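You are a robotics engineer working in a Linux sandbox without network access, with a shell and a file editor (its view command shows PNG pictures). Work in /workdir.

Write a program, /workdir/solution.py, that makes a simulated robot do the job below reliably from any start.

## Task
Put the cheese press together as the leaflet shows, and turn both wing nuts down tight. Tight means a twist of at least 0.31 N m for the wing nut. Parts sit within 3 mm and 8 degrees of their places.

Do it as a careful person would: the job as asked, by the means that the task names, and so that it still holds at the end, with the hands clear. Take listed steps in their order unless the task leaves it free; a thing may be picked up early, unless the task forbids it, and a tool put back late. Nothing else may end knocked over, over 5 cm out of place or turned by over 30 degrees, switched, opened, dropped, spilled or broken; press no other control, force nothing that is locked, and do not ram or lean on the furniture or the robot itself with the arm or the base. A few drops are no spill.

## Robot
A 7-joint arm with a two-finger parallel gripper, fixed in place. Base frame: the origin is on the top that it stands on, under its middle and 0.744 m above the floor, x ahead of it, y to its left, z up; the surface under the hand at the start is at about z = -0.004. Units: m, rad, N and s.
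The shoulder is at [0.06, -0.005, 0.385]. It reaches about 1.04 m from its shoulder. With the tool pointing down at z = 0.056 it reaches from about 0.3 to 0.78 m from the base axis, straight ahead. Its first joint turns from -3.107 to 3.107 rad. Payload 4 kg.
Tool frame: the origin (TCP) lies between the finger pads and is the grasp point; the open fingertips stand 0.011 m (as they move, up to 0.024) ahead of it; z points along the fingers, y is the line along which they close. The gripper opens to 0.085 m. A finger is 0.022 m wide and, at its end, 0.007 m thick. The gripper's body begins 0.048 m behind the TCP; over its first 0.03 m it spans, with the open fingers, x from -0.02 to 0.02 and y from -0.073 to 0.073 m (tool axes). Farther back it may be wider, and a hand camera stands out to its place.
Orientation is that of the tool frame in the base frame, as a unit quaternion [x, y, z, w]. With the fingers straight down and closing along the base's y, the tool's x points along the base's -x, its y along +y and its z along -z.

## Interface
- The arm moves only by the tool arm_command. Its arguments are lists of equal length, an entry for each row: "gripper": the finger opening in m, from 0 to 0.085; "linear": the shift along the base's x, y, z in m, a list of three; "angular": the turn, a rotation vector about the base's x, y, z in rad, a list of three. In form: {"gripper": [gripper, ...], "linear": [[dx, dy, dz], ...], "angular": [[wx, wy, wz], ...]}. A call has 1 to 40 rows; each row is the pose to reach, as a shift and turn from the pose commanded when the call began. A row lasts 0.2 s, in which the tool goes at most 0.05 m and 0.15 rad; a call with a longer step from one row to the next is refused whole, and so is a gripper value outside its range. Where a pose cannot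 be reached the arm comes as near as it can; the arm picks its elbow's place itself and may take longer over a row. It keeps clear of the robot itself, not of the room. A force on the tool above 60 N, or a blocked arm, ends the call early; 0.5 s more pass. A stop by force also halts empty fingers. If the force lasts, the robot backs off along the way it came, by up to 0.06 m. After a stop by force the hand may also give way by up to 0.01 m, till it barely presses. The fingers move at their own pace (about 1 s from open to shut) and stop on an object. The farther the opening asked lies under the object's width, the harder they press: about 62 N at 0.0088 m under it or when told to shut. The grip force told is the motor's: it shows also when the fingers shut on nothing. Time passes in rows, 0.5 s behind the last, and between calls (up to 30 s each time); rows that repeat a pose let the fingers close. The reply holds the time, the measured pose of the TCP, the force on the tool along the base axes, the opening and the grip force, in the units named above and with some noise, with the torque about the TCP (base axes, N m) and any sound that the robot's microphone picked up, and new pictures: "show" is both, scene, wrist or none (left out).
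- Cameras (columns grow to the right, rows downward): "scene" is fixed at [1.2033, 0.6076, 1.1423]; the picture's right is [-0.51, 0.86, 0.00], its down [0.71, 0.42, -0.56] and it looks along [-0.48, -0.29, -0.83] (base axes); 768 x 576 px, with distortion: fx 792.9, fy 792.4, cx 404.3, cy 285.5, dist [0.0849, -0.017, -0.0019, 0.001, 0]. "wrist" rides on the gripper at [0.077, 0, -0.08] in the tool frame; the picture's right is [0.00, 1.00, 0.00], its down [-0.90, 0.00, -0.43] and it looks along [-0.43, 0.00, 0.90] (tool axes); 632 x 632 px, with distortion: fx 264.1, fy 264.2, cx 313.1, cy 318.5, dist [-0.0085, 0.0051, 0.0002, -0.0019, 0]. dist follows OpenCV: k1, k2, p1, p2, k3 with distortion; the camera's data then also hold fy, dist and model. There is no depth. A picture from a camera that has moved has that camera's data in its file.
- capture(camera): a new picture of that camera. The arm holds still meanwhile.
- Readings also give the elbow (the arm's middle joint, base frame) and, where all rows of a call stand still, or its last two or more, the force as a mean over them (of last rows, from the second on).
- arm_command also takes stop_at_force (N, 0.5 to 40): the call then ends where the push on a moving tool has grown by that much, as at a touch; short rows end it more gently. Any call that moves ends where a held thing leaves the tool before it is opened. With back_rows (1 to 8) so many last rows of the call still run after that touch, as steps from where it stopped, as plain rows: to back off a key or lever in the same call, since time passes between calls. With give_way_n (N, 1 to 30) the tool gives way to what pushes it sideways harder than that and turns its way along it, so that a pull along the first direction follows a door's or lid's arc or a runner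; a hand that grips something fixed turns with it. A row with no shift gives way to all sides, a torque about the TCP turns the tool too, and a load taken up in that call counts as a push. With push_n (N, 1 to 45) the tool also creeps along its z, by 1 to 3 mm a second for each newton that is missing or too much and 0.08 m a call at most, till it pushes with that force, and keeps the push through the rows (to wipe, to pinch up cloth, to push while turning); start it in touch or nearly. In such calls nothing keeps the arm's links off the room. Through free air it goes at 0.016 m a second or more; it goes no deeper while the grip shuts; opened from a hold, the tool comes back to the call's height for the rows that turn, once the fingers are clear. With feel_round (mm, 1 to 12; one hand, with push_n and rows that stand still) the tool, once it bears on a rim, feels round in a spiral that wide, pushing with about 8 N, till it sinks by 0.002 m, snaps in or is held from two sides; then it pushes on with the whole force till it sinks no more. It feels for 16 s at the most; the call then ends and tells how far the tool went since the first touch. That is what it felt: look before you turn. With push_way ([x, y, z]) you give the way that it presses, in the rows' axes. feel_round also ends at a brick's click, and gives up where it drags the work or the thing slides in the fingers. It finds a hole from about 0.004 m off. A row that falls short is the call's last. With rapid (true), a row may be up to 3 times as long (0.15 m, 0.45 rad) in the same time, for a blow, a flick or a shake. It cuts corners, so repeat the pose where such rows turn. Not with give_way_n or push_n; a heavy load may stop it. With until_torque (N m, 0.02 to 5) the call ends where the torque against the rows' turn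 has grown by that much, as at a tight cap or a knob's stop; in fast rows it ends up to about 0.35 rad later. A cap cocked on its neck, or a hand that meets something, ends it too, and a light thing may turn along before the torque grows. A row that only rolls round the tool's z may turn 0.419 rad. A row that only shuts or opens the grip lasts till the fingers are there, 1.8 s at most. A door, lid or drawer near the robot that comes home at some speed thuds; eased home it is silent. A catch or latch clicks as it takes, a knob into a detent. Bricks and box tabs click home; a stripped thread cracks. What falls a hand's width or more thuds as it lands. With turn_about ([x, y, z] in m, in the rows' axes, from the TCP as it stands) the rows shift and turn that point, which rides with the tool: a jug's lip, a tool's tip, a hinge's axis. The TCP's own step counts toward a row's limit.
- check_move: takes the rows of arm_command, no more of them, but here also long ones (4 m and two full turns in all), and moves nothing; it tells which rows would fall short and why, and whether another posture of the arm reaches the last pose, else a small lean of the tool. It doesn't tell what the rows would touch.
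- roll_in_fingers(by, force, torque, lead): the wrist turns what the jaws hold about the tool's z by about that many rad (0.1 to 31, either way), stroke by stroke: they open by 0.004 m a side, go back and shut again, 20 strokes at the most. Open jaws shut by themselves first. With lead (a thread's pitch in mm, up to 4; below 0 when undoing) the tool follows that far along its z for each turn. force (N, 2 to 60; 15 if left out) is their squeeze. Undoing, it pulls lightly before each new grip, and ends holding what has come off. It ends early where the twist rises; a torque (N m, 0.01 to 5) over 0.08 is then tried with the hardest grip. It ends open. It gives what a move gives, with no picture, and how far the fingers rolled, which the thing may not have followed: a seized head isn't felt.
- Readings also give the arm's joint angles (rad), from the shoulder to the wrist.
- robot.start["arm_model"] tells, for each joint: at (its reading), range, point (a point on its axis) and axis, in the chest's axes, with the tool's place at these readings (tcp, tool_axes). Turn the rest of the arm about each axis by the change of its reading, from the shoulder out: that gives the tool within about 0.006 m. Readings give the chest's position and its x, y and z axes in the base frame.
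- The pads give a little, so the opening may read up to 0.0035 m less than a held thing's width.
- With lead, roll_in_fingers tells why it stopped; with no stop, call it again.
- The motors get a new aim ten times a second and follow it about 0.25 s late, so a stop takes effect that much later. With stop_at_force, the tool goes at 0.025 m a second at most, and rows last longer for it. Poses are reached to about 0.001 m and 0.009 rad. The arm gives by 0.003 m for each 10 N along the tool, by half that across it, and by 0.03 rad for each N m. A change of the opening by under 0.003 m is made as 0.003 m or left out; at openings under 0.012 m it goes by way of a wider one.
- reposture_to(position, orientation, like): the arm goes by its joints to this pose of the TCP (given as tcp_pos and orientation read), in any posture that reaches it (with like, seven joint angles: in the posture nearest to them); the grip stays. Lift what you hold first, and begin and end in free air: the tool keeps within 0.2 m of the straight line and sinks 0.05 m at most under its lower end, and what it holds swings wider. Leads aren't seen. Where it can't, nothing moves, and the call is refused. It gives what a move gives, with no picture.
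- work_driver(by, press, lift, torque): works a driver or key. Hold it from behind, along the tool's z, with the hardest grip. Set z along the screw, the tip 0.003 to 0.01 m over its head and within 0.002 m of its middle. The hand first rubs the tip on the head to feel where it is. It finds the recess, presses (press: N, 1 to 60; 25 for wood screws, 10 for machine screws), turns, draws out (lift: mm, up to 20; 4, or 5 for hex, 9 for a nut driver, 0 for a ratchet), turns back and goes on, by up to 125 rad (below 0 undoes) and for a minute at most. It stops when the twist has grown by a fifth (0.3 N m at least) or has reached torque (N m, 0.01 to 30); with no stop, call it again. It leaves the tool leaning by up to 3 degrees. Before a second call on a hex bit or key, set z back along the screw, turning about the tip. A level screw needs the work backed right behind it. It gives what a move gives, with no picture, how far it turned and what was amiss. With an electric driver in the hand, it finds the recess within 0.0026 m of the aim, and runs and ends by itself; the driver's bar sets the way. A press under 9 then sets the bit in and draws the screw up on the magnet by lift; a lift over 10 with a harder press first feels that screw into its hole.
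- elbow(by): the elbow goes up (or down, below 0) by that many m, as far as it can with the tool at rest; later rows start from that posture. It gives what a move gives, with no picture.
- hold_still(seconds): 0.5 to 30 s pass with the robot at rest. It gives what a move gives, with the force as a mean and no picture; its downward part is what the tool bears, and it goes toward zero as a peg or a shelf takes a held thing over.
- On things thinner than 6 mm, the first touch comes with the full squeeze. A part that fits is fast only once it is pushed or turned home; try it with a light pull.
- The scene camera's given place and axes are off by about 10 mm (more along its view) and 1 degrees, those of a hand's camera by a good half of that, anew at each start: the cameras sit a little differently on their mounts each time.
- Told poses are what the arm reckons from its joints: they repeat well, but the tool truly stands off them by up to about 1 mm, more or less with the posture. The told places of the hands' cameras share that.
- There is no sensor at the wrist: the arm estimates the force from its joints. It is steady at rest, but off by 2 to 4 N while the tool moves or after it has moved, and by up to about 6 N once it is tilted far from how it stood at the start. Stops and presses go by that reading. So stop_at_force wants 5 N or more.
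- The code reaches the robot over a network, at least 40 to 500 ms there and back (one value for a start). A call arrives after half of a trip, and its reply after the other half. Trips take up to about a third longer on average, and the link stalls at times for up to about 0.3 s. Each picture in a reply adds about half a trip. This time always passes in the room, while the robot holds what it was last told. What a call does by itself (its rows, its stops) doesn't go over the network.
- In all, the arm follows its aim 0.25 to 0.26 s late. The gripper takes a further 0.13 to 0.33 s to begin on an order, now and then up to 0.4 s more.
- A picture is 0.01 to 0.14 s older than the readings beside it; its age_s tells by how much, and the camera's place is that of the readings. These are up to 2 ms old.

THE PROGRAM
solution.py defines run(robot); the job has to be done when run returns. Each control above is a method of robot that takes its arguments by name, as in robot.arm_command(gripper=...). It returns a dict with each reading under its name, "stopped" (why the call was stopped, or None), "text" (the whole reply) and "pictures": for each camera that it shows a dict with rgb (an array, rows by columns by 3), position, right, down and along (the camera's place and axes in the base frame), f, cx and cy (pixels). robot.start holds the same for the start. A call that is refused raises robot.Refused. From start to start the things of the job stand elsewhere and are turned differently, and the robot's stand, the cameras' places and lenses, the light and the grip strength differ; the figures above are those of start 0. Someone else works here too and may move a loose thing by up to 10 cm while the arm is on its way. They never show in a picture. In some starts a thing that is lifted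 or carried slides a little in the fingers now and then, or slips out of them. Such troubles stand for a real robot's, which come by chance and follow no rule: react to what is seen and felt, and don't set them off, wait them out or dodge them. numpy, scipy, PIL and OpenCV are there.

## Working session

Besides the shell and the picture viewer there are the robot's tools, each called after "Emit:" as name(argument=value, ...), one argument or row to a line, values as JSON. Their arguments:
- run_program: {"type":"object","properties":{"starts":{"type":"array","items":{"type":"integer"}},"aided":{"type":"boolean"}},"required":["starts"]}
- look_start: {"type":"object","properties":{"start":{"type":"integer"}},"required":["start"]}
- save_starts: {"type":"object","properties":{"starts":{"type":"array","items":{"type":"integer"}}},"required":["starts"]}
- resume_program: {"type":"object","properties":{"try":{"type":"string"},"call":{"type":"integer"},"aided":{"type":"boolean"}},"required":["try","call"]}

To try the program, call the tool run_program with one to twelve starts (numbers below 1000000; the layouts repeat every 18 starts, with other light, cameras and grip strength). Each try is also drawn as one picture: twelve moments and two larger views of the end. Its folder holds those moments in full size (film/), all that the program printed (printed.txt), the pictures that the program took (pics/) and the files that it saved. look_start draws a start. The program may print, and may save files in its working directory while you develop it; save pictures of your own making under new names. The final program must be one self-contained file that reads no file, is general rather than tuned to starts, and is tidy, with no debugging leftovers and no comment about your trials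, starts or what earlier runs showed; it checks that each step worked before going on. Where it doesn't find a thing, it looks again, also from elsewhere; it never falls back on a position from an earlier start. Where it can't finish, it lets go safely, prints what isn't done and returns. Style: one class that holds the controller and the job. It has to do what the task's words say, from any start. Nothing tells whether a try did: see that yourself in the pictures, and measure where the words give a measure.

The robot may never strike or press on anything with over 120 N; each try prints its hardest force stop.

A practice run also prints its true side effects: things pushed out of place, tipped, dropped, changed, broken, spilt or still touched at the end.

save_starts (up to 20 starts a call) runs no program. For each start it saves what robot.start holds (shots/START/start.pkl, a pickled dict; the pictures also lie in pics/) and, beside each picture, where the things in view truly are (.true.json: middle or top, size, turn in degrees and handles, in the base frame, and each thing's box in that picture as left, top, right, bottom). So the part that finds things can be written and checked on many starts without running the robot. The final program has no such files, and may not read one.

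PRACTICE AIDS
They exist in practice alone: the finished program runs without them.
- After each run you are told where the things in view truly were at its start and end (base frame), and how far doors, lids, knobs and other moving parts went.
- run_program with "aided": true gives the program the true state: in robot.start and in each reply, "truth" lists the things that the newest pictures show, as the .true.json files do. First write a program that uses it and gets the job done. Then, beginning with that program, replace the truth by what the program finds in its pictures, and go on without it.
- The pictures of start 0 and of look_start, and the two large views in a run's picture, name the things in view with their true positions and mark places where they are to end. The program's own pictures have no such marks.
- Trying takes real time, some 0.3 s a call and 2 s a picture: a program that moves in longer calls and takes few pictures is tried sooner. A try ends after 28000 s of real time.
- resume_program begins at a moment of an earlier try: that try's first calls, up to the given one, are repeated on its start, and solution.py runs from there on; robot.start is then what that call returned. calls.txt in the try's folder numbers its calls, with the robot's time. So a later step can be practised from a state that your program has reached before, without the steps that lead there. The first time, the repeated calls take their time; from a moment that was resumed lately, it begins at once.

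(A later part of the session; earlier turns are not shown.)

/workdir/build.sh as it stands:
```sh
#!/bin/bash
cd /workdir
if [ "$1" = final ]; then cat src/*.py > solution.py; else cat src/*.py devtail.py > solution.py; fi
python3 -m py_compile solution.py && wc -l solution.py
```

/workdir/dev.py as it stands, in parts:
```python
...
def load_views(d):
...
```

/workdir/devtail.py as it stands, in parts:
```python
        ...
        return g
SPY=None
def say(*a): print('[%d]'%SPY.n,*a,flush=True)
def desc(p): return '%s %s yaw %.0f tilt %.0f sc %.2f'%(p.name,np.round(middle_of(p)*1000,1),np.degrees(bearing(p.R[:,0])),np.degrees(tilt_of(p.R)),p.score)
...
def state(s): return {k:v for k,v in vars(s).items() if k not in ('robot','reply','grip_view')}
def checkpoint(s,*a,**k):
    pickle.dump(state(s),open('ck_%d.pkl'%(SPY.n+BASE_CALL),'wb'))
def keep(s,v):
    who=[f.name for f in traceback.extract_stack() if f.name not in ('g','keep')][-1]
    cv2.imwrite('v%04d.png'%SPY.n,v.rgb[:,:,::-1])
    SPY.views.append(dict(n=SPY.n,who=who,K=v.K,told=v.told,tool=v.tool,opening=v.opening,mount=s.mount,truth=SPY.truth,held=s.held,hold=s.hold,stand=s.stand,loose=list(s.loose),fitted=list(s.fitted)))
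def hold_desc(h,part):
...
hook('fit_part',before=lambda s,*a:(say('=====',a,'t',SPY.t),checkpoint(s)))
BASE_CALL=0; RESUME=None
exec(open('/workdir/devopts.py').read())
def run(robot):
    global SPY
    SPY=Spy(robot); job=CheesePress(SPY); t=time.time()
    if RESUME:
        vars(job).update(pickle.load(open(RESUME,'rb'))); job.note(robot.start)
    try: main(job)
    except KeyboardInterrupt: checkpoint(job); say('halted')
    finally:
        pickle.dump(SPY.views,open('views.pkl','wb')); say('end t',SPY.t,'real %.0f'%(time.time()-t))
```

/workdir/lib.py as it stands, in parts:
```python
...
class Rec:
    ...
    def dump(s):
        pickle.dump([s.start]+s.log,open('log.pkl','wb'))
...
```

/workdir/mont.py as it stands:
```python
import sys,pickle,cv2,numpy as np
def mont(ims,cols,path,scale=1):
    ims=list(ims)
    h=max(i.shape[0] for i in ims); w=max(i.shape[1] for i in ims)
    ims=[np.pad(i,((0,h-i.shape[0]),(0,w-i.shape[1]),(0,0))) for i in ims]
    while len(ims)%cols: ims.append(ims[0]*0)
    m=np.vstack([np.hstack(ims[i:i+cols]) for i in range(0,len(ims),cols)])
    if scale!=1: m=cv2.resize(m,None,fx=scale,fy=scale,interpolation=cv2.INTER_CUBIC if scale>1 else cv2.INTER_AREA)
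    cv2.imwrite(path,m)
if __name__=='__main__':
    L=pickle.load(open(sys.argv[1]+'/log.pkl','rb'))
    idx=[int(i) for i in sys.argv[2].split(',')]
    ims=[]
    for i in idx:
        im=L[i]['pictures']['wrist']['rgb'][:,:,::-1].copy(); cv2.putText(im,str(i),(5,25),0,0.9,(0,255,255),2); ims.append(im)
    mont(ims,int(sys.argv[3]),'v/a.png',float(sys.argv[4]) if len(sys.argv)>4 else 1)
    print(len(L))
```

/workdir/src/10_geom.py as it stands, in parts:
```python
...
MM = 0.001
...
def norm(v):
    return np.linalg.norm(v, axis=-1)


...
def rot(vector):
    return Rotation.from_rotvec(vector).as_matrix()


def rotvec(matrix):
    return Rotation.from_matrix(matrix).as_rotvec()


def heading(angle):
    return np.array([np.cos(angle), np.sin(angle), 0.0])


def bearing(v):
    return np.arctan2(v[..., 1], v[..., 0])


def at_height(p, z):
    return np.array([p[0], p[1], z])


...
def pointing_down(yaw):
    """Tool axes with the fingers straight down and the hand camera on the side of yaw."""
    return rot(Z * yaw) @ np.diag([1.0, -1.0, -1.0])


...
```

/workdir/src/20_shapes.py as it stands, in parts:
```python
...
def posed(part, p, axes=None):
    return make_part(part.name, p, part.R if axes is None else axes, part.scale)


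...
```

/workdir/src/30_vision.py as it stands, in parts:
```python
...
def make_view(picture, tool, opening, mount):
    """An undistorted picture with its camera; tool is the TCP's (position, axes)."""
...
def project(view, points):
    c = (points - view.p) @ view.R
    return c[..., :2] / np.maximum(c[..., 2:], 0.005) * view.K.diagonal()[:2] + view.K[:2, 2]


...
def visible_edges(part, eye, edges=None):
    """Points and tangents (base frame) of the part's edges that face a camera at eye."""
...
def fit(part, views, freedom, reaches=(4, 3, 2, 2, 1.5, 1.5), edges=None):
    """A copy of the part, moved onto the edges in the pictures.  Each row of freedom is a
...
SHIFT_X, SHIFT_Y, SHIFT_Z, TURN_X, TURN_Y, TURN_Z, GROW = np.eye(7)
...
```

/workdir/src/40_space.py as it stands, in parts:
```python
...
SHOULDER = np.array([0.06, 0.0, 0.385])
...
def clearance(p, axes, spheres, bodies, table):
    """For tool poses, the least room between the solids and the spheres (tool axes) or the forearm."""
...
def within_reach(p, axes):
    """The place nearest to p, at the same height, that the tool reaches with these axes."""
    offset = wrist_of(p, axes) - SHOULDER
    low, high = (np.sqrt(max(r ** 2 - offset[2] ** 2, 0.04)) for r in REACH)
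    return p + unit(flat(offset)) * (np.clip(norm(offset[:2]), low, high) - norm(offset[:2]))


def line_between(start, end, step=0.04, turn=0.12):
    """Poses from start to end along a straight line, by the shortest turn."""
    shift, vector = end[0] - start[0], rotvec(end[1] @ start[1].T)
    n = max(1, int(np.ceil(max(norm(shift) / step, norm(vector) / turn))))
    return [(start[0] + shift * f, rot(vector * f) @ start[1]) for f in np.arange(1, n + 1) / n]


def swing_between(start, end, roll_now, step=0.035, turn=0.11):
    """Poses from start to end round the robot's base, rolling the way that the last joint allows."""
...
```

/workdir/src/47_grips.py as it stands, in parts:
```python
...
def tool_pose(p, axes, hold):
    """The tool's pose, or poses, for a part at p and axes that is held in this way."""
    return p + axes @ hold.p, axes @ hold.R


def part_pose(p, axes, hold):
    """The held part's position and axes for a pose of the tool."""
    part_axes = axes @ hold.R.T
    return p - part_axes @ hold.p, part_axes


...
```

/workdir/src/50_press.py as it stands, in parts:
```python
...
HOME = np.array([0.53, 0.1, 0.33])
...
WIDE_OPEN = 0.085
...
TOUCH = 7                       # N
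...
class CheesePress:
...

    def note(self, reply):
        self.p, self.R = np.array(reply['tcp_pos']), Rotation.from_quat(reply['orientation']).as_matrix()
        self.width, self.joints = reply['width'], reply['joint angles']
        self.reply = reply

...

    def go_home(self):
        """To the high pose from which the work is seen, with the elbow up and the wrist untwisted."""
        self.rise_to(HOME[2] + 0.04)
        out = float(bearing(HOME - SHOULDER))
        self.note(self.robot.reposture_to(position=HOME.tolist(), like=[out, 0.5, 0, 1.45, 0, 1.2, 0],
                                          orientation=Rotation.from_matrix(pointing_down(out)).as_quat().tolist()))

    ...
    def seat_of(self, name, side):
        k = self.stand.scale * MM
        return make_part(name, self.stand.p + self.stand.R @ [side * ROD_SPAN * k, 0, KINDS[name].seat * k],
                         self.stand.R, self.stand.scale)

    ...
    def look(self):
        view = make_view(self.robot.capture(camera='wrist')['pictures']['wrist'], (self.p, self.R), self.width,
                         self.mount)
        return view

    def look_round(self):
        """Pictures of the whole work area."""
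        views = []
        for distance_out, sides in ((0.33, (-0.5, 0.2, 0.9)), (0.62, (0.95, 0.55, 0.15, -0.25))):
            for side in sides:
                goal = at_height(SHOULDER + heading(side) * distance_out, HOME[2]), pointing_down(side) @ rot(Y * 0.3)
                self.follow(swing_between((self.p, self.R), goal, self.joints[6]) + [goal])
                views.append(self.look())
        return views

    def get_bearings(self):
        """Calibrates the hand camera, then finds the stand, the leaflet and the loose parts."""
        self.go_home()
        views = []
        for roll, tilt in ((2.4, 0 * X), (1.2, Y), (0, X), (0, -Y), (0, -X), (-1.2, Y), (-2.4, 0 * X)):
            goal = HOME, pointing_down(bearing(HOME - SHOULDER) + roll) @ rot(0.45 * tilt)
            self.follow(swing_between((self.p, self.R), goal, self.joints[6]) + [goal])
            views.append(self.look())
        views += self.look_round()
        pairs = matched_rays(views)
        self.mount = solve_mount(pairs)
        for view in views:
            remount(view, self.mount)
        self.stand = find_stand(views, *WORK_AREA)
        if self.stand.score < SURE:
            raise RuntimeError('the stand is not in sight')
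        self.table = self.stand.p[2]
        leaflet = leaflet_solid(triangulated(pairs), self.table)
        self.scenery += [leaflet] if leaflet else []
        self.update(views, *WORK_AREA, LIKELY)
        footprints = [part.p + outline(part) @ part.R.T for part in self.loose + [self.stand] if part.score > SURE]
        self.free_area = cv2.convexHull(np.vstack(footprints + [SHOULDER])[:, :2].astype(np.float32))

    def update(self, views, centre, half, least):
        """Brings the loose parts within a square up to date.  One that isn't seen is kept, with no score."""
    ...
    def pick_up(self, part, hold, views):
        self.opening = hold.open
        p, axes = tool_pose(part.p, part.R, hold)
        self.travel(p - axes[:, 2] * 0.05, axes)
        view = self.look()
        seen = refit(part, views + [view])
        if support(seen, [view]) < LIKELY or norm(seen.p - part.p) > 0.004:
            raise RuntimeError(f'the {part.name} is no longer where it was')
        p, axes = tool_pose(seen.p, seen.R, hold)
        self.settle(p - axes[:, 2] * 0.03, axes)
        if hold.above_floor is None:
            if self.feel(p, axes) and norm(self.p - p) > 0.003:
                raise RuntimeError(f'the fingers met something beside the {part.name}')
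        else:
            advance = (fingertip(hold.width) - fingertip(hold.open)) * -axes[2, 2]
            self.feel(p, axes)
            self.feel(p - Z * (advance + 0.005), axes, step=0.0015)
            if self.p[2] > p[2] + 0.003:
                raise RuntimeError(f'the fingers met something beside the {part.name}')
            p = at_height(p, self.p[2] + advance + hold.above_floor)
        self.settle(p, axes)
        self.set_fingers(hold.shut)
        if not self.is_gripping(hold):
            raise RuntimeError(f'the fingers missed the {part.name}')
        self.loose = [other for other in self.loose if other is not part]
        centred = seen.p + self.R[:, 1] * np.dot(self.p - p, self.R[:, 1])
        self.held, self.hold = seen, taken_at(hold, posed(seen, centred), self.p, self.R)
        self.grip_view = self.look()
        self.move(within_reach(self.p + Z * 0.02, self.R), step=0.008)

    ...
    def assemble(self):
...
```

```bash
cd /workdir && python3 - <<'E'
s=open('src/50_press.py').read()
old=s[s.index("    def note(self, reply):"):s.index("    def go_home(self):")]
new='''    def note(self, reply, goal=None):
        """Takes in the readings.  Rows count from the commanded pose, the goal; where a call
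        doesn't leave that known, the measured pose stands in for it."""
        self.p, self.R = np.array(reply['tcp_pos']), Rotation.from_quat(reply['orientation']).as_matrix()
        self.width, self.joints, self.reply = reply['width'], reply['joint angles'], reply
        self.goal, self.arrivals = (goal, self.arrivals) if goal else ((self.p, self.R), 0)

    def follow(self, poses, **options):
        """Runs the tool through the poses; tells whether it got to the last without a stop."""
        for first in range(0, len(poses), 30):
            rows, (p, axes) = poses[first:first + 30], self.goal
            reply = self.robot.arm_command(gripper=[float(self.opening)] * len(rows),
                                           linear=[(row[0] - p).tolist() for row in rows],
                                           angular=[rotvec(row[1] @ axes.T).tolist() for row in rows], **options)
            short = any(key.startswith('out of reach') for key in reply)
            self.note(reply, None if short or reply['stopped'] or 'push_n' in options else rows[-1])
            if self.held and not self.is_gripping(self.hold):
                name, self.held = self.held.name, None
                raise RuntimeError(f'the {name} slipped out of the fingers')
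            if short:
                raise RuntimeError('the arm fell short')
            if reply['stopped']:
                return False
        return True

    def is_gripping(self, hold):
        return max(hold.width - 0.0042, hold.shut + 0.0012) < self.width < hold.width + 0.005

    def fly(self, poses):
        """Through free air, and to rest.  What is left over there corrects the goal."""
        if not self.follow(poses):
            raise RuntimeError('the hand met something')
        p, axes = self.goal
        if norm(self.p - p) > 0.001:
            self.follow([self.goal] * 2)
        self.arrivals += 1
        share = 1 / min(self.arrivals, 3)
        self.goal = p + share * (self.p - p), rot(share * rotvec(self.R @ axes.T)) @ axes

    def move(self, p, axes=None, step=0.025):
        self.fly(line_between(self.goal, (p, self.goal[1] if axes is None else axes), step))

    def settle(self, p, axes):
        for _ in range(3):
            self.move(p, axes)
            if norm(self.p - p) < 0.0007:
                break

    def feel(self, p, axes, step=0.003, force=TOUCH):
        """A slow straight move that ends at a touch; tells whether there was one."""
        return not self.follow(line_between(self.goal, (p, axes), step), stop_at_force=force)

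    def set_fingers(self, opening):
        self.opening = opening
        self.follow([self.goal] * 3)

    def rise_to(self, z):
        if z > self.p[2]:
            self.move(within_reach(at_height(self.goal[0], z), self.R))

    def swing_to(self, p, axes):
        self.fly(swing_between(self.goal, (p, axes), self.joints[6]) + [(p, axes)])

    def travel(self, p, axes):
        """Up, round the base and down, as high as the things in the way ask for."""
        spheres, bodies = self.spheres(self.width if self.held else WIDE_OPEN, self.held, self.hold), self.bodies()
        lowest = max(self.p[2], p[2])
        for z in np.arange(lowest, max(lowest, 0.45) + 0.01, 0.02):
            up, over = ((within_reach(at_height(q, z), a), a) for q, a in (self.goal, (p, axes)))
            swing = [up] + swing_between(up, over, self.joints[6])
            if clearance(*map(np.array, zip(*swing)), spheres, bodies, self.table).min() > 0.022:
                break
        self.fly(line_between(self.goal, up) + swing + [over] + line_between(over, (p, axes), 0.03))

'''
s=s.replace(old,new)
s=s.replace('''        view = make_view(self.robot.capture(camera='wrist')['pictures']['wrist'], (self.p, self.R), self.width,
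                         self.mount)
        return view
''','''        picture = self.robot.capture(camera='wrist')['pictures']['wrist']
        return make_view(picture, (self.p, self.R), self.width, self.mount)
''')
s=s.replace('''                goal = at_height(SHOULDER + heading(side) * distance_out, HOME[2]), pointing_down(side) @ rot(Y * 0.3)
                self.follow(swing_between((self.p, self.R), goal, self.joints[6]) + [goal])
''','''                p = at_height(SHOULDER + heading(side) * distance_out, HOME[2])
                self.swing_to(p, pointing_down(side) @ rot(Y * 0.3))
''')
s=s.replace('''            goal = HOME, pointing_down(bearing(HOME - SHOULDER) + roll) @ rot(0.45 * tilt)
            self.follow(swing_between((self.p, self.R), goal, self.joints[6]) + [goal])
''','''            self.swing_to(HOME, pointing_down(bearing(HOME - SHOULDER) + roll) @ rot(0.45 * tilt))
''')
s=s.replace("self.move(within_reach(self.p + Z * 0.02, self.R), step=0.008)","self.move(within_reach(self.goal[0] + Z * 0.02, self.R), step=0.008)")
open('src/50_press.py','w').write(s)
d=open('devtail.py').read()
d=d.replace("BASE_CALL=0; RESUME=None","BASE_CALL=0; RESUME=None")
open('devtail.py','w').write(d)
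E
cat > devopts.py <<'E'
RESUME='/workdir/runs/011_start10/ck_193.pkl'; BASE_CALL=193
def main(job): job.assemble()
E
./build.sh
```

```text
1331 solution.py
```

Emit:
resume_program(
  try="011_start10",
  call=193,
  aided=true,
)

```text
start 10: the program crashed; ended at 632 s after 192 calls; force stops 0; side effects: cheese press spring1 is still touched; picture: runs/013_start10/film.png
truly, at the start (base frame, m): cheese press stand middle [0.397, 0.02, 0.098], turned -175.0 degrees; whey pan middle [0.591, 0.083, 0.007], turned -175.0 degrees; cheese mould middle [0.602, -0.045, 0.031], turned 4.0 degrees; follower disc middle [0.722, -0.025, 0.022], turned -175.0 degrees; pusher block middle [0.7, 0.069, 0.04], turned -94.0 degrees; pressure bar middle [0.818, 0.108, 0.006], turned -83.0 degrees; top bar middle [0.748, -0.129, 0.002], turned 2.0 degrees; coil spring middle [0.529, -0.13, 0.016], turned -27.0 degrees; thrust collar middle [0.765, 0.063, 0.002], turned 66.0 degrees; coil spring middle [0.797, -0.046, 0.016], turned -109.0 degrees; thrust collar middle [0.591, 0.083, 0.005], turned 95.0 degrees; wing nut middle [0.698, -0.087, 0.009], turned 5.0 degrees; wing nut middle [0.71, 0.146, 0.004], turned 120.0 degrees; cheese press leaflet middle [0.407, -0.28, 0.126], turned -174.0 degrees
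truly, at the end (base frame, m): cheese press stand middle [0.397, 0.019, 0.098], turned -174.0 degrees; whey pan middle [0.397, 0.02, 0.036], turned -169.0 degrees; cheese mould middle [0.397, 0.019, 0.065], turned -6.0 degrees; follower disc middle [0.397, 0.019, 0.059], turned -169.0 degrees; pusher block middle [0.397, 0.019, 0.085], turned -134.0 degrees; pressure bar middle [0.396, 0.02, 0.127], turned -174.0 degrees; top bar middle [0.748, -0.129, 0.002], turned 2.0 degrees; coil spring middle [0.485, 0.028, 0.162], turned 8.0 degrees; thrust collar middle [0.765, 0.063, 0.002], turned 66.0 degrees; coil spring middle [0.307, 0.011, 0.149], turned 152.0 degrees; thrust collar middle [0.475, 0.15, 0.002], turned 140.0 degrees; wing nut middle [0.698, -0.087, 0.009], turned 5.0 degrees; wing nut middle [0.71, 0.146, 0.004], turned 120.0 degrees; cheese press leaflet middle [0.407, -0.28, 0.126], turned -174.0 degrees
1 (err [ 0.3 -0.1  1. ] tilt 0)
[23]   pick direct True lean 0 skew 0 yaw -44 p [ 0.   0.  24.8]
[34]   held w 32.4 (32.2) hold [-0.3 -0.  25.5] q [ 0.13  1.13  0.11  1.18 -0.13  0.84 -0.76]
[36]   aim [396.6  19.  144.5] stand [396.9  19. ] 5.65 deg sc 0.62 q [-0.02  0.29 -0.09  2.08  0.04  0.77  0.01]
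[39]   aim [396.5  18.8 144.5] stand [396.8  18.8] 5.61 deg sc 0.60 q [-0.02  0.33 -0.09  2.12  0.05  0.69  0.  ]
[143]   lowered: off [ 0.2  1.3 -0.7]
[146] ===== ('spring', 1) t 544.3
[150] found spring [ 529.  -129.8   17.4] yaw 0 tilt 0 sc 0.79 (err [0.  0.2 1.4] tilt 0)
[150]   pick direct True lean 0 skew 0 yaw -30 p [ 0.   0.  40.2]
[158]   held w 16.8 (17.4) hold [-0.4  0.2 40. ] q [-0.19  0.91  0.13  1.72 -0.21  0.52 -0.07]
[160]   aim [485.6  27.7 176.2] stand [396.9  18.9] 5.66 deg sc 0.49 q [ 0.07  0.43  0.02  1.78 -0.01  0.93  0.05]
[163]   aim [485.9  27.9 176.2] stand [397.2  18.9] 5.81 deg sc 0.44 q [ 0.08  0.46  0.02  1.82 -0.01  0.86  0.04]
[166]   lowered: off [ 0.4 -0.  -5. ]
[168] ===== ('spring', -1) t 585.8
[173] found spring [797.8 -46.8  17.4] yaw 0 tilt 0 sc 0.74 (err [ 0.8 -0.8  1.4] tilt 0)
[173]   pick direct True lean 8 skew 0 yaw 0 p [-2.3  0.  41.5]
[182]   held w 16.8 (17.4) hold [-2.3 -0.  41.7] q [-0.05  1.31  0.09  0.68 -0.11  1.02  0.12]
[184]   aim [307.6  12.8 177.9] stand [396.4  19.4] 5.65 deg sc 0.47 q [ 0.81  0.1   0.66  2.29  0.1   0.81 -1.95]
[187]   aim [307.   13.1 177.9] stand [395.8  19.4] 5.51 deg sc 0.46 q [ 0.78  0.16  0.65  2.33  0.06  0.72 -1.92]
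[192] end t 632.1 real 420
Traceback (most recent call last):
  File "solution.py", line 1328, in run
    try: main(job)
         ~~~~^^^^^
  File "<string>", line 2, in main
  File "solution.py", line 1255, in assemble
    self.fit_part(name, side)
    ~~~~~~~~~~~~~^^^^^^^^^^^^
  File "solution.py", line 1299, in g
    r=f(self,*a,**k)
  File "solution.py", line 1210, in fit_part
    self.insert(name, side, turn)
    ~~~~~~~~~~~^^^^^^^^^^^^^^^^^^
  File "solution.py", line 1194, in insert
    self.lower(p, axes, 0.002)
    ~~~~~~~~~~^^^^^^^^^^^^^^^^
  File "solution.py", line 1299, in g
    r=f(self,*a,**k)
  File "solution.py", line 1174, in lower
    raise RuntimeError(f'nothing bears the {self.held.name}')
RuntimeError: nothing bears the spring
```

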